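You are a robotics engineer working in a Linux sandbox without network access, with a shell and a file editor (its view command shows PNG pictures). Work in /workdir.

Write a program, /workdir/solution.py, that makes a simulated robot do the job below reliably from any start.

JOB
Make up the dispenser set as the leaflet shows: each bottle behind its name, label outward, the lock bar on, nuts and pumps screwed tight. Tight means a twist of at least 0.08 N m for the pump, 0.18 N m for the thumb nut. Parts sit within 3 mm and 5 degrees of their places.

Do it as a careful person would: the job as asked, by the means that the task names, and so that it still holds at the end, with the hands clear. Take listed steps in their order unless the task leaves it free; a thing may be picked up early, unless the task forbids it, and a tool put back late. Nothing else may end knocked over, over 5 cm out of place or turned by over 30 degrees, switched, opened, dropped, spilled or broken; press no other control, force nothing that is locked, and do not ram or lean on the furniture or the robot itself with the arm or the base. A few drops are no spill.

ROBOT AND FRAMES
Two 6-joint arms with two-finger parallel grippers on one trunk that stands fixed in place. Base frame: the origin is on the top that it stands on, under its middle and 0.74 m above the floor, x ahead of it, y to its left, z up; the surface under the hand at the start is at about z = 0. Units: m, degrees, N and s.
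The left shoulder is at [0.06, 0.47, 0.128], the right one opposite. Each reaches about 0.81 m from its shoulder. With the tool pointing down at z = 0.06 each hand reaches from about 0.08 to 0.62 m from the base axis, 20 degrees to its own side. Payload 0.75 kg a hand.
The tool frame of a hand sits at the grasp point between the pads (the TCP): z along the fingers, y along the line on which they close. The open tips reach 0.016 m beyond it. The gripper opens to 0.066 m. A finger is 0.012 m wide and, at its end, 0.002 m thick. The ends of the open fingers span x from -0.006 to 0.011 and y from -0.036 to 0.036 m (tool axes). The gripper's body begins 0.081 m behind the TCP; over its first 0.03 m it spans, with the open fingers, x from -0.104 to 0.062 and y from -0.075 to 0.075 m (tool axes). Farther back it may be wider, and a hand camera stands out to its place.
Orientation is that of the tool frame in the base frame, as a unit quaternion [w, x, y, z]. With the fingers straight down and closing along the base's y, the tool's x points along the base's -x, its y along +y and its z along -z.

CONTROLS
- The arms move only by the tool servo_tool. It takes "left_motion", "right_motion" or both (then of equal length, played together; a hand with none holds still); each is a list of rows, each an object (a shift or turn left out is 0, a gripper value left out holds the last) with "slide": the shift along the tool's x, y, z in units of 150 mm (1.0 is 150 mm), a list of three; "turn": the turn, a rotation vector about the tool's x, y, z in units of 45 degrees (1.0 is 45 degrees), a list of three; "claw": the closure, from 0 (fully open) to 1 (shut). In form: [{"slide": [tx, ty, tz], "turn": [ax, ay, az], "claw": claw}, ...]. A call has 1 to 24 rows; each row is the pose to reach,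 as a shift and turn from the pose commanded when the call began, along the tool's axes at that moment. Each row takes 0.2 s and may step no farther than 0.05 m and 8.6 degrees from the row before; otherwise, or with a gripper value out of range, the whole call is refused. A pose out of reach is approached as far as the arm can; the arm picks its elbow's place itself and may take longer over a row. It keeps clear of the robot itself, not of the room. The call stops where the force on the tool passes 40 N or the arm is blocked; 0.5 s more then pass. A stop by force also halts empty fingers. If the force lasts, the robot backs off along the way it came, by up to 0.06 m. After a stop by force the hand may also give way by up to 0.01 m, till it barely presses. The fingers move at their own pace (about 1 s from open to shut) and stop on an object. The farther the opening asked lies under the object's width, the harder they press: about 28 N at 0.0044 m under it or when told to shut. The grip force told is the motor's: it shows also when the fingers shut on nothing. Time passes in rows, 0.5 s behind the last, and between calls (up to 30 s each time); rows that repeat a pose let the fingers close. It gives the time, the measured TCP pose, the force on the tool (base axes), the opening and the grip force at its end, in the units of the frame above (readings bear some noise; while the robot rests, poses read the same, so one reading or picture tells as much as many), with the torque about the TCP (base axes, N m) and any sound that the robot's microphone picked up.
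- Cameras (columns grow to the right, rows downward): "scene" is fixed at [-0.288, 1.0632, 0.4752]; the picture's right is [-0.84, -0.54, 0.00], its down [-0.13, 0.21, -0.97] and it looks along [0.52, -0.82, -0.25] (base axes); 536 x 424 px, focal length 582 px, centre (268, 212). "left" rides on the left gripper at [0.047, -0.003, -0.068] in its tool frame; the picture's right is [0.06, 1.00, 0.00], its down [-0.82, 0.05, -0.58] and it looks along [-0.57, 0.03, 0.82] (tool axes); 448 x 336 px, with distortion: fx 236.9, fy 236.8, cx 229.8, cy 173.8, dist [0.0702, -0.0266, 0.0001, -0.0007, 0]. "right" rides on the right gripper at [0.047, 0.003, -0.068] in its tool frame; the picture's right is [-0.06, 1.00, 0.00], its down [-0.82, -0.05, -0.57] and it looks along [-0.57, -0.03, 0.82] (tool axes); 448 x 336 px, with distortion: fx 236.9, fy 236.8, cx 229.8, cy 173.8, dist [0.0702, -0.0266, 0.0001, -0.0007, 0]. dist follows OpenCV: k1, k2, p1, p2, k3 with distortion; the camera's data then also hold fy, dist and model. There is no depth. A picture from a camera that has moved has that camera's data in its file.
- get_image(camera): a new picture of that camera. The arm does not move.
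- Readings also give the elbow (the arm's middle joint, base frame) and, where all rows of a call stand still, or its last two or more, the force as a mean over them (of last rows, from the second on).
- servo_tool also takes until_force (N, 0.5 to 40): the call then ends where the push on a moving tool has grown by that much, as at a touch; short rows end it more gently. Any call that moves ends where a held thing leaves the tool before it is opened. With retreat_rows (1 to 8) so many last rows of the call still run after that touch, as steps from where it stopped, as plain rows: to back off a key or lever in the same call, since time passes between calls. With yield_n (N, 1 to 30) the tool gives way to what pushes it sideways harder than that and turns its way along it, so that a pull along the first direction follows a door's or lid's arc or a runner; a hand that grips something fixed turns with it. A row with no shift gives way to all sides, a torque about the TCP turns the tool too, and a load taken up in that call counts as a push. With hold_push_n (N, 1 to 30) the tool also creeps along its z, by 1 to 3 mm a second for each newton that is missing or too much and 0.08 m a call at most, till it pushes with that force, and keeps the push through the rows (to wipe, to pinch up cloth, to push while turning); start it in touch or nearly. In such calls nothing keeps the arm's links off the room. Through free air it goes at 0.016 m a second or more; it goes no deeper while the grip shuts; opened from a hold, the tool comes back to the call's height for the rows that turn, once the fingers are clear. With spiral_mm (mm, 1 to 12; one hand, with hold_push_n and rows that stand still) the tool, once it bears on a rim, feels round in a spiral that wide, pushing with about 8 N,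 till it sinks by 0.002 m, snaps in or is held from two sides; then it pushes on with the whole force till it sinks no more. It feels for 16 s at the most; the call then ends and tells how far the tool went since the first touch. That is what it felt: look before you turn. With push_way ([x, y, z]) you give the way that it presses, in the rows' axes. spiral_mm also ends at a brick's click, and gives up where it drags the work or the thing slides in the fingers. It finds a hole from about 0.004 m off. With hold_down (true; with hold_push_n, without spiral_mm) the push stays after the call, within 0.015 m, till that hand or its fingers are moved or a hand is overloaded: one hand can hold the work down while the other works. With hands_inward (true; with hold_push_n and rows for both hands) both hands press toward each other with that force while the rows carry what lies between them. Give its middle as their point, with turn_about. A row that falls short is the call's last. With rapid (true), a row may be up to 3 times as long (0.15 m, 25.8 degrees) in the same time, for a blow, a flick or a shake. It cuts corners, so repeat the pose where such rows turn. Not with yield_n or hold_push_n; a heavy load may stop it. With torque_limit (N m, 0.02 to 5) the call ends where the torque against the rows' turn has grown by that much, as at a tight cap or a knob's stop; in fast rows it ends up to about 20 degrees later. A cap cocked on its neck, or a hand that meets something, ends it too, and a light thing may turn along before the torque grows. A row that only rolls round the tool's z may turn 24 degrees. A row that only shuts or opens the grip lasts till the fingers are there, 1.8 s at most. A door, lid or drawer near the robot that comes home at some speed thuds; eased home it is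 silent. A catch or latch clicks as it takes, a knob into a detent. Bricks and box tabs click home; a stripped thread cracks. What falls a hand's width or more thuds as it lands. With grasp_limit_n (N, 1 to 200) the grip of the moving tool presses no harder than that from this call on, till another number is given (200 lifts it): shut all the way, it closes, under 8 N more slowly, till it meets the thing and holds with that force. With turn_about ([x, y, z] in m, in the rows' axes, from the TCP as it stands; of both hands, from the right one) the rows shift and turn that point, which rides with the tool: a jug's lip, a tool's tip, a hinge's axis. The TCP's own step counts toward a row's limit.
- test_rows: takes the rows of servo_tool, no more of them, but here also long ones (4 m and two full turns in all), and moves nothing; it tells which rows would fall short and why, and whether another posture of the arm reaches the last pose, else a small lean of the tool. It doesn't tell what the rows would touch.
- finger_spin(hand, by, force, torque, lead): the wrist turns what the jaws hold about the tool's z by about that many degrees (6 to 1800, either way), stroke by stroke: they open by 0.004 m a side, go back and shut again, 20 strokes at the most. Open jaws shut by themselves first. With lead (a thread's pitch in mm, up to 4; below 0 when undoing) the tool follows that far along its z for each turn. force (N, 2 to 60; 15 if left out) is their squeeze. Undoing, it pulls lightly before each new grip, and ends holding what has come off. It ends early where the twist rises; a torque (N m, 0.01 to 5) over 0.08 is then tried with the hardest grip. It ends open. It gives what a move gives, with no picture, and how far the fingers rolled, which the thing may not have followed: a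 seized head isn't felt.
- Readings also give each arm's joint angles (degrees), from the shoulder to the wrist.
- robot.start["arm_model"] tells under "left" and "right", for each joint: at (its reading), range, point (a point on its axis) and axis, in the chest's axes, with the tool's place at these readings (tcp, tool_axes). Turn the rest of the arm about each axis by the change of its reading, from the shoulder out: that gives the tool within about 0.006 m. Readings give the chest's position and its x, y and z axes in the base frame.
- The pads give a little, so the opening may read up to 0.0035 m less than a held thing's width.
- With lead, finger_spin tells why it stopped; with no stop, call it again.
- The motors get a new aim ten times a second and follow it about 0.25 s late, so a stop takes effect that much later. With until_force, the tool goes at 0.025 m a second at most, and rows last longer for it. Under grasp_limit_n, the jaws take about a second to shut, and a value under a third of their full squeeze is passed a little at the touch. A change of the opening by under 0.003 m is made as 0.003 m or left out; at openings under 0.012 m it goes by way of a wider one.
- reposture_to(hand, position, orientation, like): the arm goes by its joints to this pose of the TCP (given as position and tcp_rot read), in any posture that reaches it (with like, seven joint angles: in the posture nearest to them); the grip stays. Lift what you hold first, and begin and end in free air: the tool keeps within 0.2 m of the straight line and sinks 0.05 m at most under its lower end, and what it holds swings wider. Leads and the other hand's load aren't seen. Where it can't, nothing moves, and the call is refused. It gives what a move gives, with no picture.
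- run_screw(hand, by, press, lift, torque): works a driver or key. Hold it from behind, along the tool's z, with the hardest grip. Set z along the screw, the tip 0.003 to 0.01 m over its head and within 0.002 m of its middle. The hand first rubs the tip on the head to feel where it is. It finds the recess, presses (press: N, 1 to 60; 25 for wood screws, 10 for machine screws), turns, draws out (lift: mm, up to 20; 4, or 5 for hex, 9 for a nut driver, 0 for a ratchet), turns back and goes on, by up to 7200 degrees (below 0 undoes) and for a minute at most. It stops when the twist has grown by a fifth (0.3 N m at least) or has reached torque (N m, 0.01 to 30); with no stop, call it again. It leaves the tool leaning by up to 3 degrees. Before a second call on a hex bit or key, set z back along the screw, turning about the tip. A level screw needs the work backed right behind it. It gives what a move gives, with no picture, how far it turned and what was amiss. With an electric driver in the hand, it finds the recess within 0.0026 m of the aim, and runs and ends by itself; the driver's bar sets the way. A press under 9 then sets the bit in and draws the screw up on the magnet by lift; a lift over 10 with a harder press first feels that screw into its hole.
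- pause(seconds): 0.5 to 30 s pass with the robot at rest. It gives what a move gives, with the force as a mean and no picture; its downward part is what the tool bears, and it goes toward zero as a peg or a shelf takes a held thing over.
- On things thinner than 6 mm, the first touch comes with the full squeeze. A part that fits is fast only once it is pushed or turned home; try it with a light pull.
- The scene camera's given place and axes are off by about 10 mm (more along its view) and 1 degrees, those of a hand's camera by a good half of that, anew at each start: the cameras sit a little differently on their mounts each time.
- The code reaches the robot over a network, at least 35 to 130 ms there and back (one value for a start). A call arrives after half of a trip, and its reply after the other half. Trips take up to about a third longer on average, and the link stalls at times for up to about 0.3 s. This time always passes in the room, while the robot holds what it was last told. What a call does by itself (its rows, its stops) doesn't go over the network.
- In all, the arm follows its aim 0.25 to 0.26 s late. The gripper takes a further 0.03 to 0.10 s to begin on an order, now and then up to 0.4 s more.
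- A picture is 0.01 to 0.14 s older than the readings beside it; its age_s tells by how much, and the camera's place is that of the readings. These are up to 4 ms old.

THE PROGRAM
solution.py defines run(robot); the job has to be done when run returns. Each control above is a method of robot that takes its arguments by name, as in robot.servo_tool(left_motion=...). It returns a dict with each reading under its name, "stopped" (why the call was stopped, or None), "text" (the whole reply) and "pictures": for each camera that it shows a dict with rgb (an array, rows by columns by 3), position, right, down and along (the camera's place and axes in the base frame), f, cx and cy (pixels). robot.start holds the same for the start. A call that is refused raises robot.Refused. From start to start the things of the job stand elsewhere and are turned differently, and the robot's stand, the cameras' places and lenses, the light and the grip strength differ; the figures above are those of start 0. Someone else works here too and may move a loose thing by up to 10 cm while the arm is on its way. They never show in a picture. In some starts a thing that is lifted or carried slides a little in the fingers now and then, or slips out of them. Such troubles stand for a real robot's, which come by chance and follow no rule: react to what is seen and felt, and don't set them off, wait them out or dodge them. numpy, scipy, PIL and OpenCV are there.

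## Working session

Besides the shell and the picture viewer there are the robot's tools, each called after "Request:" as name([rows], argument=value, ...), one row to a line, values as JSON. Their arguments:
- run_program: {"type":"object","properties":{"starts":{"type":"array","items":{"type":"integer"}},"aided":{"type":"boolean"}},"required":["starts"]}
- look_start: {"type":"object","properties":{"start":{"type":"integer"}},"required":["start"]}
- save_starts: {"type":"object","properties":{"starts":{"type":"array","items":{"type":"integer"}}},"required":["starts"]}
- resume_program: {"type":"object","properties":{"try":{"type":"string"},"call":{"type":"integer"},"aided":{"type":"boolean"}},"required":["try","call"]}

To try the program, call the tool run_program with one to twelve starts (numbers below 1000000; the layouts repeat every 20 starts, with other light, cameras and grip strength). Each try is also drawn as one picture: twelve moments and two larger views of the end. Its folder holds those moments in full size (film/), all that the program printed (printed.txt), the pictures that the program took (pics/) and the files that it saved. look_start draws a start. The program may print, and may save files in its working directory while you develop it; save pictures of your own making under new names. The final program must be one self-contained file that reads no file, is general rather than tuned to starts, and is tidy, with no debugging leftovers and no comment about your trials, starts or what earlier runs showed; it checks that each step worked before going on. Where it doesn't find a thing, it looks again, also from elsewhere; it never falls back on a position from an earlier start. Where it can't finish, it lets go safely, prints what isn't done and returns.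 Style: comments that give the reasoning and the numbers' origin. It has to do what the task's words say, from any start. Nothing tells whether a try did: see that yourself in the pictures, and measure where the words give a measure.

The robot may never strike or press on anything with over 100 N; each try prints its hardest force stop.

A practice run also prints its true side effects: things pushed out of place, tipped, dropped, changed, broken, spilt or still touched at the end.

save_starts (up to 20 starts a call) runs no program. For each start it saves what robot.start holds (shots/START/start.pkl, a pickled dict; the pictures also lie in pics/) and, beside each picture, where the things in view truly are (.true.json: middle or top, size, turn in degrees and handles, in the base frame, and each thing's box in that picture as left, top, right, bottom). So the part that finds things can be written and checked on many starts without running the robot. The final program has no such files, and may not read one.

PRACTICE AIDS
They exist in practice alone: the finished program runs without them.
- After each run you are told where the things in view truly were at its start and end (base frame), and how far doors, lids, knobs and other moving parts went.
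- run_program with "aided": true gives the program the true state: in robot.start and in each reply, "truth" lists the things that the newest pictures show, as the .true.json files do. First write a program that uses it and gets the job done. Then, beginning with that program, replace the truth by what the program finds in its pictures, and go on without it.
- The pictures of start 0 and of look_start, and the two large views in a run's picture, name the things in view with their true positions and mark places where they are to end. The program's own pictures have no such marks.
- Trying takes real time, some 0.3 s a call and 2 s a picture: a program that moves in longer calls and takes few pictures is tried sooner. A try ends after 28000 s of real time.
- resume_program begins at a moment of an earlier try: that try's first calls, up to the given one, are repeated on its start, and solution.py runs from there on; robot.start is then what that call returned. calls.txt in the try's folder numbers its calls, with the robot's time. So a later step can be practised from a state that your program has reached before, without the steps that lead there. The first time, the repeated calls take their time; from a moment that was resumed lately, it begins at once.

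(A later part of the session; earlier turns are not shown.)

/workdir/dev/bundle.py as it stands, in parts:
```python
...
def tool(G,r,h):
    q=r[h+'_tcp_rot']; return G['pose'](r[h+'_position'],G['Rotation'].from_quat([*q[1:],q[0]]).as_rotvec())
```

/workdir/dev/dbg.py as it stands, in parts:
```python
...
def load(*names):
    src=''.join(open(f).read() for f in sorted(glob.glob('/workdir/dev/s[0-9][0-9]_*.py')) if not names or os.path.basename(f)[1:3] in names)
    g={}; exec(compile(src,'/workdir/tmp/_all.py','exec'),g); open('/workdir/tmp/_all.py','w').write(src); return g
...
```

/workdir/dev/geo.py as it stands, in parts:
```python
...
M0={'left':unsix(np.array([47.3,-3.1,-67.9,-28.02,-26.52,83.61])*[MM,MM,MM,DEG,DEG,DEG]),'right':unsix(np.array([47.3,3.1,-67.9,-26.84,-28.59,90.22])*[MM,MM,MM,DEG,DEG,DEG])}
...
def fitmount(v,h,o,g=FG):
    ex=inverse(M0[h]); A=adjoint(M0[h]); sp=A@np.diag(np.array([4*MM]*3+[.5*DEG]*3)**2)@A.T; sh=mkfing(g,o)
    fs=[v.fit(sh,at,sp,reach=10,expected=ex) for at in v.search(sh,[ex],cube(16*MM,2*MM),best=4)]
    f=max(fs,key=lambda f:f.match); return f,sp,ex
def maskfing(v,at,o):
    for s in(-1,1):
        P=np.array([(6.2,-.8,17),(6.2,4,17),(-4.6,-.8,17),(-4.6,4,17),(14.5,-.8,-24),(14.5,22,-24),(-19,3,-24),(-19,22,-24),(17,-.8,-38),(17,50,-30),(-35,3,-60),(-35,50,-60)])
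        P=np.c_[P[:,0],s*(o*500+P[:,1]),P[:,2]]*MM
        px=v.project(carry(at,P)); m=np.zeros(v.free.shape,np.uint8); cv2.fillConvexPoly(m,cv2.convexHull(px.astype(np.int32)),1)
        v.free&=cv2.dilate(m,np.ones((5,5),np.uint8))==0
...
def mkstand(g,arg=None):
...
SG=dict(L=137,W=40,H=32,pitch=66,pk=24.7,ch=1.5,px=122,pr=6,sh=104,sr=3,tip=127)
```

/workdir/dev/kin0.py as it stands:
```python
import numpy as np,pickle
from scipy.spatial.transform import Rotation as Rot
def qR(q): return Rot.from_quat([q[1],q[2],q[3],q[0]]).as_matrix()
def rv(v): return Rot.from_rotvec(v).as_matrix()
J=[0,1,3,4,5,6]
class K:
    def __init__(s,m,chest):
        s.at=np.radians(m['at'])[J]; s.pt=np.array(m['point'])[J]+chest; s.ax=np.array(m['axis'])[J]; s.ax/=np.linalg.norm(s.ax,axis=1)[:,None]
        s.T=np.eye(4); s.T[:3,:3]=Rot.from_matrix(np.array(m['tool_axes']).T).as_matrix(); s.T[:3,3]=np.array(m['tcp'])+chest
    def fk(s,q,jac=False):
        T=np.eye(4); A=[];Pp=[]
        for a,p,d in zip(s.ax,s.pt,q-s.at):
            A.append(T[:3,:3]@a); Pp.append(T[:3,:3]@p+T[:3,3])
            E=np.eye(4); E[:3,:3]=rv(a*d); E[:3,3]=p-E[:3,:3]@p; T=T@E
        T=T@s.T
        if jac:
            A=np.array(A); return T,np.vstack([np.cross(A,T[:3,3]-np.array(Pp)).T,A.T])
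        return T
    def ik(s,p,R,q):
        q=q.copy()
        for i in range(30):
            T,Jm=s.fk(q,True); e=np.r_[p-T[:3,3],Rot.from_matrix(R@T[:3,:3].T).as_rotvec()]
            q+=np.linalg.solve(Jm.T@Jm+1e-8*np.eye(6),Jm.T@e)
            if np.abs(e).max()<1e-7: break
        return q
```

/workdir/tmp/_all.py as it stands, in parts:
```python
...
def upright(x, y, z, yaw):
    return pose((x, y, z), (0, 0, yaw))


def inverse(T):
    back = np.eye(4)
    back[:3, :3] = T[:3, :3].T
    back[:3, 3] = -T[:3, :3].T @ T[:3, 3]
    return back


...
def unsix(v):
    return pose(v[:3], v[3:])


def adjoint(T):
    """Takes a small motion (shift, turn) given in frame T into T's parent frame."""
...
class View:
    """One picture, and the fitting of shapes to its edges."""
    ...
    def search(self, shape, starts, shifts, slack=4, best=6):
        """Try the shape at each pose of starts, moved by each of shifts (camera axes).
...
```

```bash
cd /workdir; cat > tmp/f7.py <<'E'
import sys; sys.path.insert(0,'dev')
from geo import *
SG.update(H=35,sh=108,tip=128,sr=2.75,pitch=66.2,pk=24.8)
items=[]
a=np.arange(-.04,.041,.005); XY=np.array([(x,y,z) for x in a for y in a for z in(-.01,0,.01)])
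for run,s in(('007_start1',1),('007_start16',16),('007_start13',13)):
    st=pickle.load(open(f'shots/{s}/start.pkl','rb')); L=pickle.load(open(f'runs/{run}/log.pkl','rb'))
    for e in L:
        if 'pic' not in e and e['r']['stopped']: print(e['r']['right_position'],e['r']['right_elbow'],e['r']['right_joint angles'],e['r']['stopped'][:70])
    print('elbows',min(e['r']['right_elbow'][1] for e in L),max(e['r']['left_elbow'][1] for e in L))
    mount={h:fitmount(View(st['pictures'][h]),h,st[h+'_opening'])[0].at for h in M0}
    t=[t for t in json.load(open(f'shots/{s}/pics/000_scene.true.json'))['things'] if t['name']=='dispenser stand'][0]
    for i,e in enumerate(L):
        if 'pic' not in e or e['h']=='scene': continue
        h=e['h']
        v=View(e['pic']); maskfing(v,mount[h],e['r'][h+'_opening'])
        cam=tool(G,e['r'],h)@inverse(mount[h]); W=upright(*t['centre'][:2],0,t['yaw']*DEG); ex=inverse(cam)@W
        A=adjoint(inverse(ex)); sp=A@np.diag(np.array([12*MM]*3+[3*DEG]*3)**2)@A.T
        sh=mkstand(SG)
        c=v.search(sh,[ex@upright(0,0,0,d*DEG) for d in(-6,-2,2,6)],XY@cam[:3,:3],best=5)
        fs=[v.fit(sh,at,sp,reach=14,expected=ex) for at in c]; f=max(fs,key=lambda f:f.match*f.count**.3)
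        items.append(dict(at=f.at,info=f.info,match=f.match,count=f.count,h=h,W=W,r=e['r'],mount=mount[h],run=s,i=i))
    print([round(e['match'],2) for e in items if e['run']==s])
pickle.dump(items,open('tmp/cal_items.pkl','wb'))
E
python3 tmp/f7.py
cat > tmp/f8.py <<'E'
import sys; sys.path.insert(0,'dev')
from geo import *
from kin0 import K,J
from scipy.optimize import least_squares
items=pickle.load(open('tmp/cal_items.pkl','rb'))
for s in(1,16,13):
  st=pickle.load(open(f'shots/{s}/start.pkl','rb'))
  for h in('left','right'):
    k=K(st['arm_model'][h],np.array([0,0,.128])); E=[e for e in items if e['run']==s and e['h']==h and e['match']>.66]
    for e in E:
        e['T']=T=tool(G,e['r'],h); e['q']=k.ik(T[:3,3],T[:3,:3],np.radians(e['r'][h+'_joint angles'])[J]); _,Jm=k.fk(e['q'],True)
        # gravity torques: 1 kg at hand, plus forearm
        e['g1']=(Jm[:3]+np.cross(Jm[3:].T,-.11*T[:3,2]).T)[2]
    for mode in('off','off+flex','off+flex+mount'):
        def res(x,raw=False):
            r=[]
            for e in E:
                dq=x[:6]*DEG
                if 'flex' in mode: dq=dq+np.r_[0,x[6:10],0]*e['g1']*10*DEG
                Tt=k.fk(e['q']+dq); m=inverse(e['mount'])
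                m=unsix(np.r_[x[13:16]*MM*('mount' in mode),x[16:19]*DEG])@m
                W=e['W']@upright(x[10]*MM,x[11]*MM,0,x[12]*DEG)
                d=six(inverse(Tt)@W@inverse(e['at'])@inverse(m))
                r.append(d/[MM,MM,MM,.2*DEG,.2*DEG,.2*DEG])
            if raw: return np.array(r)*[1,1,1,.2,.2,.2]
            return np.r_[np.ravel(r),x[:6]/10,x[6:10]/3,x[10:13]/.3,x[13:16]/3,x[16:19]/.5]
        o=least_squares(res,np.zeros(19),loss='soft_l1')
        print(s,h,mode,len(E),'off',o.x[:6],'flex',o.x[6:10],'mnt',o.x[13:],'rms',np.sqrt(np.median(res(o.x,True)**2,0))*1.48)
E
python3 tmp/f8.py
```

```text
[0.2212, -0.3088, 0.2451] [0.011, -0.518, 0.4259] [44.7, -24.2, 0.0, 110.6, 0.4, 94.4, 44.1] stopped in row 10 (right hand): the arm was blocked (upper arm on some
[0.228, -0.301, 0.2411] [0.011, -0.518, 0.4259] [44.8, -24.1, 0.0, 111.3, 0.4, 90.9, 41.0] stopped in row 3 (right hand): the arm was blocked (upper arm on somet
[0.2442, -0.2092, 0.2232] [0.0248, -0.5178, 0.4279] [53.9, -22.4, 0.0, 116.6, 1.6, 62.4, -26.8] stopped in row 4 (right hand): the arm was blocked (upper arm on somet
[0.2351, -0.235, 0.2139] [0.0248, -0.5178, 0.4279] [53.8, -22.4, 0.0, 116.6, -0.7, 70.4, -7.5] stopped in row 4 (right hand): the arm was blocked (upper arm on somet
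elbows -0.518 0.5462
[0.75, 0.84, 0.78, 0.72, 0.81, 0.73, 0.77, 0.81, 0.82, 0.78, 0.83, 0.82, 0.79, 0.77, 0.77, 0.78, 0.8, 0.78, 0.83, 0.85, 0.75, 0.75, 0.93, 0.78, 0.83, 0.85, 0.83, 0.9, 0.82, 0.84, 0.79, 0.84, 0.88, 0.84, 0.76, 0.85, 0.87, 0.88, 0.83, 0.86, 0.72, 0.86, 0.79, 0.87]
[0.2219, -0.3154, 0.2463] [0.0071, -0.52, 0.4249] [43.6, -25.0, 0.0, 111.0, 0.1, 94.6, 43.6] stopped in row 10 (right hand): the arm was blocked (upper arm on some
[0.2221, -0.1736, 0.2264] [0.03, -0.519, 0.4278] [58.6, -22.1, 0.0, 117.5, 5.6, 55.7, 3.7] stopped in row 4 (right hand): the arm was blocked (upper arm on somet
[0.2442, -0.2094, 0.2254] [0.021, -0.5189, 0.4271] [51.9, -23.1, 0.0, 117.0, 5.1, 61.7, -34.5] stopped in row 4 (right hand): the arm was blocked (upper arm on somet
[0.2419, -0.2318, 0.2175] [0.021, -0.5189, 0.4271] [51.9, -23.1, 0.0, 117.0, 1.2, 67.6, -17.0] stopped in row 4 (right hand): the arm was blocked (upper arm on somet
elbows -0.52 0.5451
[0.73, 0.73, 0.78, 0.77, 0.79, 0.74, 0.75, 0.73, 0.68, 0.68, 0.77, 0.65, 0.75, 0.84, 0.72, 0.77, 0.75, 0.74, 0.69, 0.77, 0.69, 0.76, 0.82, 0.85, 0.84, 0.89, 0.87, 0.89, 0.88, 0.88, 0.86, 0.81, 0.89, 0.9, 0.87, 0.86, 0.87, 0.82, 0.9, 0.83, 0.81, 0.89, 0.74, 0.88]
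[0.2224, -0.3048, 0.2439] [0.0139, -0.516, 0.4272] [45.2, -23.4, 0.0, 110.2, 0.4, 94.2, 44.6] stopped in row 10 (right hand): the arm was blocked (upper arm on some
[0.2243, -0.1702, 0.2265] [0.032, -0.5161, 0.4289] [58.3, -21.4, 0.0, 116.9, 6.1, 55.6, 1.4] stopped in row 4 (right hand): the arm was blocked (upper arm on somet
[0.2371, -0.271, 0.2374] [0.005, -0.5159, 0.4251] [40.0, -24.9, 0.0, 114.0, 11.3, 80.6, -38.7] stopped in row 10 (right hand): the arm was blocked (upper arm on some
[0.2365, -0.2857, 0.2311] [0.005, -0.5159, 0.4251] [40.1, -24.9, 0.0, 114.5, 8.0, 83.0, -18.9] stopped in row 4 (right hand): the arm was blocked (upper arm on somet
elbows -0.5161 0.5481
[0.84, 0.88, 0.83, 0.82, 0.83, 0.86, 0.79, 0.9, 0.86, 0.85, 0.75, 0.88, 0.85, 0.87, 0.85, 0.84, 0.86, 0.84, 0.87, 0.89, 0.82, 0.84, 0.81, 0.82, 0.79, 0.82, 0.82, 0.76, 0.79, 0.83, 0.78, 0.74, 0.8, 0.75, 0.78, 0.82, 0.77, 0.79, 0.79, 0.78, 0.78, 0.76, 0.81, 0.83]
1 left off 22 off [ 0.9  -0.16  0.01 -0.35 -1.55  0.54] flex [-0.  0.  0.  0.] mnt [-0.   -0.    0.   -0.16  0.18 -0.05] rms [2.15 1.14 2.21 0.26 0.52 0.19]
1 left off+flex 22 off [ 0.86 -0.26  5.05 -0.31 -1.84  0.53] flex [ 0.    1.58 -0.26 -2.48] mnt [ 0.    0.    0.   -0.18  0.06 -0.02] rms [2.25 0.91 2.61 0.33 0.43 0.19]
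1 left off+flex+mount 22 off [ 0.82 -0.12  5.16 -0.32 -2.    0.54] flex [ 0.01  1.59  0.42 -2.07] mnt [ 1.42 -0.44 -1.59 -0.15  0.22 -0.03] rms [2.1  1.1  2.12 0.28 0.34 0.25]
1 right off 22 off [-0.85  0.03 -0.09  1.96  0.82 -0.89] flex [-0.  0.  0. -0.] mnt [ 0.    0.   -0.   -0.11 -0.05 -0.01] rms [1.47 1.22 1.24 0.24 0.27 0.15]
1 right off+flex 22 off [-0.86 -0.06 -1.2   2.01  0.9  -0.81] flex [-0.04 -0.31 -0.87 -0.79] mnt [-0.    0.   -0.   -0.04 -0.31 -0.01] rms [0.95 1.13 1.16 0.24 0.26 0.15]
1 right off+flex+mount 22 off [-0.88  0.09 -1.04  2.    0.89 -0.68] flex [-0.02 -0.23 -0.33 -0.41] mnt [ 1.34  1.12 -0.32  0.01 -0.15 -0.01] rms [0.53 1.22 0.94 0.22 0.24 0.15]
16 left off 21 off [-2.08  0.25 -0.24  5.52  0.21  2.52] flex [-0.  0. -0. -0.] mnt [ 0.    0.   -0.   -0.23  0.08 -0.02] rms [2.43 1.73 4.55 0.52 0.5  0.38]
16 left off+flex 21 off [-2.21  0.99  7.28  5.62  0.2   2.53] flex [ 0.25  2.44 -1.49 -3.43] mnt [-0.    0.    0.   -0.21 -0.34  0.01] rms [2.69 1.52 3.11 0.58 0.45 0.49]
16 left off+flex+mount 21 off [-2.31  1.17 10.02  5.51 -0.03  2.58] flex [ 0.34  3.21 -0.02 -2.86] mnt [ 3.07 -0.88 -1.94 -0.18 -0.03 -0.02] rms [1.71 1.92 2.08 0.56 0.38 0.48]
16 right off 22 off [-1.03 -0.18  0.16  1.66  1.55  0.46] flex [-0. -0. -0. -0.] mnt [ 0.   -0.    0.   -0.25 -0.02  0.01] rms [1.02 1.33 1.34 0.16 0.21 0.11]
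16 right off+flex 22 off [-1.03 -0.48 -3.82  1.64  1.87  0.44] flex [-0.07 -1.23  0.39  1.46] mnt [-0.   -0.   -0.   -0.27  0.1   0.01] rms [1.   1.27 1.2  0.16 0.2  0.09]
16 right off+flex+mount 22 off [-0.95 -0.28 -4.03  1.62  1.81  0.41] flex [-0.06 -1.3   0.49  1.75] mnt [ 0.24 -0.71 -1.4  -0.27  0.08  0.02] rms [1.02 1.36 1.14 0.18 0.19 0.09]
13 left off 22 off [-1.49  0.05 -0.26  3.55  0.51  0.53] flex [ 0. -0. -0.  0.] mnt [ 0.   -0.    0.    0.06  0.07  0.  ] rms [1.09 0.35 0.87 0.14 0.2  0.12]
13 left off+flex 22 off [-1.5  -0.35 -1.11  3.62  0.59  0.55] flex [-0.09 -0.29 -0.45  0.01] mnt [-0.    0.    0.    0.01 -0.01  0.  ] rms [0.8  0.45 0.65 0.18 0.21 0.12]
13 left off+flex+mount 22 off [-1.44 -0.21 -0.24  3.55  0.38  0.52] flex [-0.05 -0.08  0.15  0.39] mnt [ 1.14 -0.3  -1.41  0.05  0.14  0.  ] rms [0.56 0.58 0.74 0.17 0.19 0.09]
13 right off 22 off [-0.31 -0.39 -0.17  1.48 -0.04 -1.36] flex [ 0. -0.  0.  0.] mnt [-0.    0.   -0.   -0.17  0.46 -0.04] rms [1.57 2.01 2.24 0.41 0.2  0.33]
13 right off+flex 22 off [-0.26 -0.35  8.89  1.52 -0.91 -1.22] flex [ 0.05  2.75 -0.82 -3.82] mnt [-0.   -0.    0.   -0.11  0.23 -0.06] rms [1.16 1.95 1.82 0.27 0.26 0.22]
13 right off+flex+mount 22 off [-0.2  -0.08  8.39  1.49 -0.9  -1.28] flex [ 0.08  2.63 -0.34 -3.35] mnt [ 1.09 -0.76 -0.85 -0.15  0.35 -0.05] rms [0.9  1.44 1.75 0.3  0.24 0.27]
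```

```bash
cd /workdir && ls -la . dev tmp runs | head -150
```

```text
.:
total 44
drwxr-xr-x  8 agent agent 4096 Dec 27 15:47 .
drwxr-xr-x 22 root  root  4096 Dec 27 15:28 ..
drwxr-xr-x  2 agent agent 4096 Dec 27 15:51 dev
drwxr-xr-x  2 agent agent 4096 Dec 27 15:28 pics
drwxr-xr-x 15 agent agent 4096 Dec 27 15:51 runs
drwxr-xr-x 22 agent agent 4096 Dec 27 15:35 shots
-rw-r--r--  1 agent agent 5174 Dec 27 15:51 solution.py
drwxr-xr-x  3 agent agent 4096 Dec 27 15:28 start0
drwxr-xr-x  2 agent agent 4096 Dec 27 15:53 tmp

dev:
total 68
drwxr-xr-x 2 agent agent 4096 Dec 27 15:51 .
drwxr-xr-x 8 agent agent 4096 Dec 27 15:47 ..
-rw-r--r-- 1 agent agent 2618 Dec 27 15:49 bundle.py
-rw-r--r-- 1 agent agent 1084 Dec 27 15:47 dbg.py
-rw-r--r-- 1 agent agent 2212 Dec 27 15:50 geo.py
-rw-r--r-- 1 agent agent 1175 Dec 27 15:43 kin0.py
-rw-r--r-- 1 agent agent 1817 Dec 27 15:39 p2.py
-rw-r--r-- 1 agent agent 1161 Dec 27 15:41 p3.py
-rw-r--r-- 1 agent agent 3188 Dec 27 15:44 p4.py
-rw-r--r-- 1 agent agent 1528 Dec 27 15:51 p5.py
-rw-r--r-- 1 agent agent 2471 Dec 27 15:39 probe_lib.py
-rw-r--r-- 1 agent agent 1583 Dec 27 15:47 s00_head.py
-rw-r--r-- 1 agent agent 5946 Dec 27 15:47 s10_shapes.py
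-rw-r--r-- 1 agent agent 9975 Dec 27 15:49 s20_view.py

runs:
total 60
drwxr-xr-x 15 agent agent 4096 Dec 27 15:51 .
drwxr-xr-x  8 agent agent 4096 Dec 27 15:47 ..
drwxr-xr-x  4 agent agent 4096 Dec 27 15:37 002_start9
drwxr-xr-x  4 agent agent 4096 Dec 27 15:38 003_start10
drwxr-xr-x  4 agent agent 4096 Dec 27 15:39 003_start14
drwxr-xr-x  4 agent agent 4096 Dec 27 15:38 003_start28
drwxr-xr-x  4 agent agent 4096 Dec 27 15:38 003_start29
drwxr-xr-x  4 agent agent 4096 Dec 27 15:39 003_start3
drwxr-xr-x  4 agent agent 4096 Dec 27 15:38 003_start8
drwxr-xr-x  4 agent agent 4096 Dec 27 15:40 004_start10
drwxr-xr-x  4 agent agent 4096 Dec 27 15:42 005_start16
drwxr-xr-x  4 agent agent 4096 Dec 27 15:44 006_start9
drwxr-xr-x  4 agent agent 4096 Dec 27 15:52 007_start1
drwxr-xr-x  4 agent agent 4096 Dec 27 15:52 007_start13
drwxr-xr-x  4 agent agent 4096 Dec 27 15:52 007_start16

tmp:
total 266860
drwxr-xr-x 2 agent agent      4096 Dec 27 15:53 .
drwxr-xr-x 8 agent agent      4096 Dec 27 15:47 ..
-rw-r--r-- 1 agent agent     17504 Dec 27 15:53 _all.py
-rw-r--r-- 1 agent agent    904827 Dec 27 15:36 a.png
-rw-r--r-- 1 agent agent       704 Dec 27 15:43 a1.py
-rw-r--r-- 1 agent agent       897 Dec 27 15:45 a2.py
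-rw-r--r-- 1 agent agent       860 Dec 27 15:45 a3.py
-rw-r--r-- 1 agent agent       172 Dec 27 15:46 a4.py
-rw-r--r-- 1 agent agent      1352 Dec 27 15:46 a5.py
-rw-r--r-- 1 agent agent   1469686 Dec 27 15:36 c.png
-rw-r--r-- 1 agent agent    356249 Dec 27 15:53 cal_items.pkl
-rw-r--r-- 1 agent agent       871 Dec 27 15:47 f1.py
-rw-r--r-- 1 agent agent      1548 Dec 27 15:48 f2.py
-rw-r--r-- 1 agent agent      1690 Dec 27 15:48 f3.py
-rw-r--r-- 1 agent agent       878 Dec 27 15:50 f4.py
-rw-r--r-- 1 agent agent      1889 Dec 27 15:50 f5.py
-rw-r--r-- 1 agent agent       672 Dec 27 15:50 f6.py
-rw-r--r-- 1 agent agent      1678 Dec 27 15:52 f7.py
-rw-r--r-- 1 agent agent      1530 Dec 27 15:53 f8.py
-rw-r--r-- 1 agent agent   3813252 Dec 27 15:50 m.png
-rw-r--r-- 1 agent agent       696 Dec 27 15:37 mont.py
-rw-r--r-- 1 agent agent      1048 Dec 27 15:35 sheet.py
-rw-r--r-- 1 agent agent   3401562 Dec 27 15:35 sheet_left.png
-rw-r--r-- 1 agent agent   3432562 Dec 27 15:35 sheet_right.png
-rw-r--r-- 1 agent agent   3667213 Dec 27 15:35 sheet_scene.png
-rw-r--r-- 1 agent agent 256118109 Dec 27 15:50 stand_items.pkl
```

```bash
cd /workdir && cat dev/s00_head.py dev/s10_shapes.py dev/s20_view.py
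```

```text
"""Make up the dispenser set."""
import itertools

import cv2
import numpy as np
from scipy.spatial.transform import Rotation

MM = 0.001
DEG = np.pi / 180
UP = np.array([0.0, 0.0, 1.0])


# ---------------------------------------------------------------- poses (4 x 4)

def pose(shift=(0, 0, 0), turn=(0, 0, 0)):
    """The pose with this origin and this rotation vector (radians)."""
    T = np.eye(4)
    T[:3, :3] = cv2.Rodrigues(np.array(turn, float))[0]
    T[:3, 3] = shift
    return T


def upright(x, y, z, yaw):
    return pose((x, y, z), (0, 0, yaw))


def inverse(T):
    back = np.eye(4)
    back[:3, :3] = T[:3, :3].T
    back[:3, 3] = -T[:3, :3].T @ T[:3, 3]
    return back


def carry(T, points):
    return np.asarray(points, float) @ T[:3, :3].T + T[:3, 3]


def six(T):
    """Shift and rotation vector of a pose, as six numbers."""
    return np.r_[T[:3, 3], Rotation.from_matrix(T[:3, :3]).as_rotvec()]


def unsix(v):
    return pose(v[:3], v[3:])


def adjoint(T):
    """Takes a small motion (shift, turn) given in frame T into T's parent frame."""
    R, (x, y, z) = T[:3, :3], T[:3, 3]
    A = np.zeros((6, 6))
    A[:3, :3] = A[3:, 3:] = R
    A[:3, 3:] = np.array([[0, -z, y], [z, 0, -x], [-y, x, 0]]) @ R
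    return A


def yaw_of(T):
    return np.arctan2(T[1, 0], T[0, 0])


def tilt_of(T):
    return np.arccos(np.clip(T[2, 2], -1, 1))


def wrap(angle, period=2 * np.pi):
    return (angle + period / 2) % period - period / 2


def length(v):
    return float(np.linalg.norm(v))


def unit(v):
    return np.asarray(v, float) / (length(v) + 1e-12)


# ---------------------------------------------------------------- shapes
# A shape gives the edges that it shows to an eye, as rows of point, tangent and
# the direction in which the picture has to get darker across it (0 if either),
# and tells which points it hides from that eye.

def stroke(a, b, dark=(0, 0, 0)):
    a, b = np.array(a, float), np.array(b, float)
    count = max(2, int(length(b - a) / (0.7 * MM)))
    rows = np.empty((count, 9))
    rows[:, :3] = a + np.outer((np.arange(count) + 0.5) / count, b - a)
    rows[:, 3:6] = (b - a) / count
    rows[:, 6:] = dark
    return rows


def circle(x, y, z, radius, dark=0):
    """A level circle; dark is 1 where its inside is the darker, -1 its outside."""
    count = max(24, int(2 * np.pi * radius / (0.7 * MM)))
    a = np.arange(count) * 2 * np.pi / count
    out = np.c_[np.cos(a), np.sin(a), 0 * a]
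    along = np.cross(UP, out) * 2 * np.pi * radius / count
    return np.c_[out * radius + (x, y, z), along, -dark * out]


def outline(corners, dark=0):
    """A closed line through the corners, with dark as for a circle."""
    corners = np.array(corners, float)
    middle = corners.mean(0)
    return np.vstack([stroke(a, b, dark * unit(middle - (a + b) / 2))
                      for a, b in zip(corners, np.roll(corners, -1, 0))])


class Mark:
    """Edges on a face, seen only from the side that the face looks to."""

    def __init__(self, rows, facing=UP):
        self.rows, self.facing = rows, np.array(facing, float)

    def edges(self, eye):
        sight = eye - self.rows[:, :3]
        # Under 7 degrees of slant a face's edges run together in the picture.
        return self.rows[sight @ self.facing > 0.12 * np.linalg.norm(sight, axis=1)]

    def hides(self, eye, points):
        return np.zeros(len(points), bool)


class Block:
    """A box. With rounded edges only its outline shows sharply."""

    def __init__(self, low, high, rounding=0.0, shows=True):
        self.low, self.high = np.array(low, float), np.array(high, float)
        self.rounding, self.shows = rounding, shows

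    def edges(self, eye):
        found = [np.empty((0, 9))]
        if not self.shows:
            return found[0]
        r = self.rounding
        ends = (self.low + r, self.high - r)
        for k in range(3):
            i, j = (k + 1) % 3, (k + 2) % 3
            for si, sj in itertools.product((0, 1), repeat=2):
                a = ends[0].copy()
                a[i], a[j] = ends[si][i], ends[sj][j]
                b = a.copy()
                b[k] = ends[1][k]
                out = np.zeros(3)
                out[i], out[j] = 2 * si - 1, 2 * sj - 1
                sight = eye - a
                seen = int(sight[i] * out[i] > r) + int(sight[j] * out[j] > r)
                if seen == 0 or (r and seen == 2):
                    continue
                if r:
                    sight[k] = 0
                    side = unit(np.cross(np.eye(3)[k], sight))
                    side *= np.sign(side @ out)
                    a, b = a + r * side, b + r * side
                found.append(stroke(a, b))
        return np.vstack(found)

    def hides(self, eye, points):
        shrink = 0.3 * MM + 0.3 * self.rounding
        with np.errstate(divide="ignore", invalid="ignore"):
            t0 = (self.low + shrink - eye) / (points - eye)
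            t1 = (self.high - shrink - eye) / (points - eye)
        enter, leave = np.minimum(t0, t1).max(1), np.maximum(t0, t1).min(1)
        return (enter < leave) & (enter < 1) & (leave > 0)


class Rod:
    """An upright cylinder; rims names the end circles that show as edges."""

    def __init__(self, x, y, radius, foot, top, rims=("foot", "top"), dark=0):
        self.at, self.radius = np.array([x, y]), radius
        self.foot, self.top, self.dark = foot, top, dark
        self.rims = [circle(x, y, getattr(self, rim), radius) for rim in rims]

    def edges(self, eye):
        found = [np.empty((0, 9))] + self.rims
        sight = eye[:2] - self.at
        if length(sight) > 1.5 * self.radius:
            for sign in (-1, 1):
                a = np.arctan2(sight[1], sight[0]) + sign * np.arccos(self.radius / length(sight))
                out = np.array([np.cos(a), np.sin(a), 0])
                x, y = self.at + self.radius * out[:2]
                found.append(stroke((x, y, self.foot), (x, y, self.top), -self.dark * out))
        return np.vstack(found)

    def hides(self, eye, points):
        ray, start = points - eye, eye[:2] - self.at
        a = (ray[:, :2] ** 2).sum(1) + 1e-12
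        b = ray[:, :2] @ start
        room = b * b - a * (start @ start - (self.radius - 0.2 * MM) ** 2)
        root = np.sqrt(np.maximum(room, 0))
        with np.errstate(divide="ignore", invalid="ignore"):
            t0 = (self.foot + 0.1 * MM - eye[2]) / ray[:, 2]
            t1 = (self.top - 0.1 * MM - eye[2]) / ray[:, 2]
        enter = np.maximum((-b - root) / a, np.minimum(t0, t1))
        leave = np.minimum((-b + root) / a, np.maximum(t0, t1))
        return (room > 0) & (enter < leave) & (enter < 1) & (leave > 0)


class Group:
    """Shapes that stand together at a pose. With shows off they only hide."""

    def __init__(self, shapes, at=None, shows=True):
        self.shapes, self.shows = list(shapes), shows
        self.at = np.eye(4) if at is None else at
        self.back = inverse(self.at)

    def edges(self, eye):
        if not self.shows:
            return np.empty((0, 9))
        eye = carry(self.back, eye)
        rows = np.vstack([shape.edges(eye) for shape in self.shapes])
        turn = self.at[:3, :3].T
        return np.c_[carry(self.at, rows[:, :3]), rows[:, 3:6] @ turn, rows[:, 6:] @ turn]

    def hides(self, eye, points):
        eye, points = carry(self.back, eye), carry(self.back, points)
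        hidden = np.zeros(len(points), bool)
        for shape in self.shapes:
            hidden |= shape.hides(eye, points)
        return hidden


# ---------------------------------------------------------------- pictures

class Fit:
    """A shape's pose in the camera's frame, and how well the picture bears it out."""

    def __init__(self, at, info, match, count):
        self.at = at            # pose of the shape
        self.info = info        # inverse covariance from the edges, in the shape's axes
        self.match = match      # share of the edges in view that were found
        self.count = count      # edge points in view, one every 3 px


class View:
    """One picture, and the fitting of shapes to its edges."""

    def __init__(self, picture):
        self.rgb = np.ascontiguousarray(picture["rgb"]).astype(np.float32)
        self.height, self.width = self.rgb.shape[:2]
        self.f = np.array([picture["f"], picture.get("fy", picture["f"])])
        self.centre = np.array([picture["cx"], picture["cy"]])
        self.dist = np.array(picture.get("dist", np.zeros(5)), float)
        axes = np.array([picture["right"], picture["down"], picture["along"]]).T
        self.told = pose(picture["position"], Rotation.from_matrix(axes).as_rotvec())
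        self.free = np.ones((self.height, self.width), bool)
        self.free[:2] = self.free[-2:] = self.free[:, :2] = self.free[:, -2:] = False
        # Brightness and two colour differences. Shadows hardly change the latter,
        # so those count for more.
        mix = np.array([[1 / 3, 1 / 3, 1 / 3], [1.0, -1.0, 0], [0.5, 0.5, -1.0]], np.float32)
        self.tones = cv2.GaussianBlur(self.rgb @ mix.T, (0, 0), 0.6)
        self.maps = {}

    def project(self, points):
        points = np.asarray(points, float)
        u = points[..., :2] / np.maximum(points[..., 2:], 1e-4)
        r2 = np.minimum((u * u).sum(-1, keepdims=True), 2.0)
        return u * (1 + self.dist[0] * r2 + self.dist[1] * r2 * r2) * self.f + self.centre

    def ray(self, pixels):
        """Directions (z = 1) in the camera's frame through these pixels."""
        bent = (np.asarray(pixels, float) - self.centre) / self.f
        u = bent
        for _ in range(5):
            r2 = (u * u).sum(-1, keepdims=True)
            u = bent / (1 + self.dist[0] * r2 + self.dist[1] * r2 * r2)
        return np.concatenate([u, np.ones_like(u[..., :1])], -1)

    def in_view(self, points):
        """Pixels of these points, and which of them the picture shows."""
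        pixels = self.project(points)
        i = np.clip(np.rint(pixels), 0, (self.width - 1, self.height - 1)).astype(int)
        return pixels, self.free[i[..., 1], i[..., 0]] & (np.asarray(points)[..., 2] > 0.02)

    def visible_edges(self, shape, at, spacing=3.0):
        """The shape's edge points in view, about spacing px apart: their rows, pixels,
        normals in the picture, and the sign of the brightness step along those."""
        eye = inverse(at)[:3, 3]
        rows = shape.edges(eye)
        pixels, shown = self.in_view(carry(at, rows[:, :3]))
        rows, pixels = rows[shown], pixels[shown]
        step = self.project(carry(at, rows[:, :3] + rows[:, 3:6])) - pixels
        size = np.linalg.norm(step, axis=1) + 1e-9
        keep = np.diff(np.floor(np.cumsum(np.minimum(size, spacing)) / spacing), prepend=0) > 0
        keep[keep] = ~shape.hides(eye, rows[keep, :3])
        rows, pixels, step = rows[keep], pixels[keep], step[keep] / size[keep, None]
        normals = np.c_[-step[:, 1], step[:, 0]]
        darker = self.project(carry(at, rows[:, :3] + 1e-4 * rows[:, 6:])) - pixels
        return rows, pixels, normals, -np.sign(np.round((darker * normals).sum(1), 6))

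    def steps(self, pixels, normals, signs, reach):
        """Edges met along each normal within reach px: their offsets and how clear
        they are (0 to 1), with 0 where there is no peak."""
        t = np.arange(-reach - 2, reach + 3, dtype=float)
        tangents = np.c_[normals[:, 1], -normals[:, 0]]
        profile = 0
        for side in (-1.5, 0, 1.5):     # the mean along the edge lessens the grain
            grid = (pixels + side * tangents)[:, None] + t[None, :, None] * normals[:, None]
            grid = grid.astype(np.float32)
            profile = profile + cv2.remap(self.tones, grid, None, cv2.INTER_LINEAR,
                                          borderMode=cv2.BORDER_REPLICATE) / 3
        slope = profile[:, 2:] - profile[:, :-2]
        size = np.linalg.norm(slope, axis=2)
        before, here, after = size[:, :-2], size[:, 1:-1], size[:, 2:]
        peak = (here >= before) & (here > after)
        offset = t[2:-2] + 0.5 * (before - after) / np.minimum(before - 2 * here + after, -1e-6)
        # Contrast is taken against the brightness there, so edges in shadow count too.
        contrast = here / (profile[:, 2:-2, 0] + 25)
        clear = peak * contrast ** 2 / (contrast ** 2 + 0.06 ** 2)
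        clear[slope[:, 1:-1, 0] * signs[:, None] < 0] *= 0.15
        return np.where(peak, offset, 0), clear

    def fit(self, shape, at, spread, reach=8, expected=None):
        """Fit the shape from the pose at. spread is the covariance of the expected pose
        (shift, turn in the shape's axes), reach how many px an edge may be off."""
        expected = at if expected is None else expected
        prior = np.linalg.inv(spread)
        info, match, count = np.zeros((6, 6)), 0.0, 0
        widths = [w for w in (12, 8, 5.5, 4, 3, 2, 1.4) if w <= reach * 0.6] + [1.0, 0.8]
        for width in widths:
            rows, pixels, normals, signs = self.visible_edges(shape, at)
            count = len(rows)
            if count < 8:
                return Fit(at, np.zeros((6, 6)), 0.0, count)
            offset, clear = self.steps(pixels, normals, signs, int(2 * width + 1.5))
            points = rows[:, :3]
            seen = carry(at, points)
            # How each edge point moves along its normal as the shape shifts and turns.
            pull = normals * self.f / seen[:, 2:]
            pull = np.c_[pull, -(pull * seen[:, :2]).sum(1) / seen[:, 2]] @ at[:3, :3]
            J = np.c_[pull, np.cross(points, pull)]
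            astray = six(inverse(expected) @ at)
            move = np.zeros(6)
            for _ in range(4):
                # Each point is drawn to the edges near it, by their clearness; the
                # constant stands for "none of these".
                near = clear * np.exp(-0.5 * ((offset - (J @ move)[:, None]) / width) ** 2)
                total = near.sum(1)
                aim = (near * offset).sum(1) / (total + 1e-9)
                # Neighbouring points share their errors: each counts as 1.5 widths off.
                weight = total / (total + 0.25) / (1.5 * width) ** 2
                info = J.T @ (weight[:, None] * J)
                move = np.linalg.solve(info + prior, J.T @ (weight * aim) - prior @ astray)
            at = at @ unsix(move)
            match = float(near.max(1).mean())
        return Fit(at, info, match, count)

    def edge_maps(self, slack):
        """How clear an edge lies within slack px of each pixel: maps 0 to 15 for the
        directions in which it gets brighter, 16 to 23 for either sense."""
        if slack not in self.maps:
            soft = cv2.GaussianBlur(self.tones, (0, 0), 1.0)
            gx, gy = (cv2.Sobel(soft, cv2.CV_32F, *d) / (4 * (soft[..., :1] + 25))
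                      for d in ((1, 0), (0, 1)))
            whole = (gx * gx + gy * gy).sum(2) + 1e-9
            clear = whole / (whole + 0.05 ** 2) * self.free
            disc = cv2.getStructuringElement(cv2.MORPH_ELLIPSE, (2 * slack + 1,) * 2)
            maps = np.zeros((24, self.height, self.width), np.float32)
            for k in range(8):
                slope = gx * np.float32(np.cos(k * np.pi / 8)) + gy * np.float32(np.sin(k * np.pi / 8))
                answer = clear * ((slope * slope).sum(2) / whole) ** 6
                for i, part in ((k, slope[..., 0] > 0), (k + 8, slope[..., 0] <= 0)):
                    maps[i] = cv2.GaussianBlur(cv2.dilate(answer * part, disc), (0, 0), slack / 2)
                maps[16 + k] = np.maximum(maps[k], maps[k + 8])
            # Clutter answers in all directions alike, and so gains nothing.
            self.maps[slack] = (maps - 0.8 * maps[16:].mean(0) - 0.05) * self.free
        return self.maps[slack]

    def search(self, shape, starts, shifts, slack=4, best=6):
        """Try the shape at each pose of starts, moved by each of shifts (camera axes).
        Returns the best few poses that differ from each other."""
        maps, found = self.edge_maps(slack), []
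        shifts = np.asarray(shifts, np.float32)
        for at in starts:
            eye = inverse(at)[:3, 3]
            rows = shape.edges(eye)
            rows = rows[::len(rows) // 200 + 1]
            rows = rows[~shape.hides(eye, rows[:, :3])]
            points = carry(at, rows[:, :3]).astype(np.float32) + shifts[:, None]
            pixels, shown = self.in_view(points)
            # An edge's normal in the picture is that of the plane through it and the eye.
            normal = np.cross(points, (rows[:, 3:6] @ at[:3, :3].T).astype(np.float32))
            darker = (normal * (rows[:, 6:] @ at[:3, :3].T)).sum(2)
            k = np.rint(np.arctan2(normal[..., 1], normal[..., 0]) * 8 / np.pi).astype(int)
            k = np.where(rows[:, 6:].any(1), (k + 8 * (darker > 0)) % 16, 16 + k % 8)
            i = np.clip(np.rint(pixels), 0, (self.width - 1, self.height - 1)).astype(int)
            score = (maps[k, i[..., 1], i[..., 0]] * shown).sum(1) / len(rows)
            found += [(score[j], pose(shifts[j]) @ at) for j in np.argsort(-score)[:3 * best]]
        chosen = []
        for score, at in sorted(found, key=lambda item: -item[0]):
            apart = [six(inverse(other) @ at) for other in chosen]
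            if all(length(d[:3]) > 0.03 * slack / 4 * at[2, 3] or length(d[3:]) > 12 * DEG for d in apart):
                chosen.append(at)
                if len(chosen) == best:
                    break
        return chosen
```

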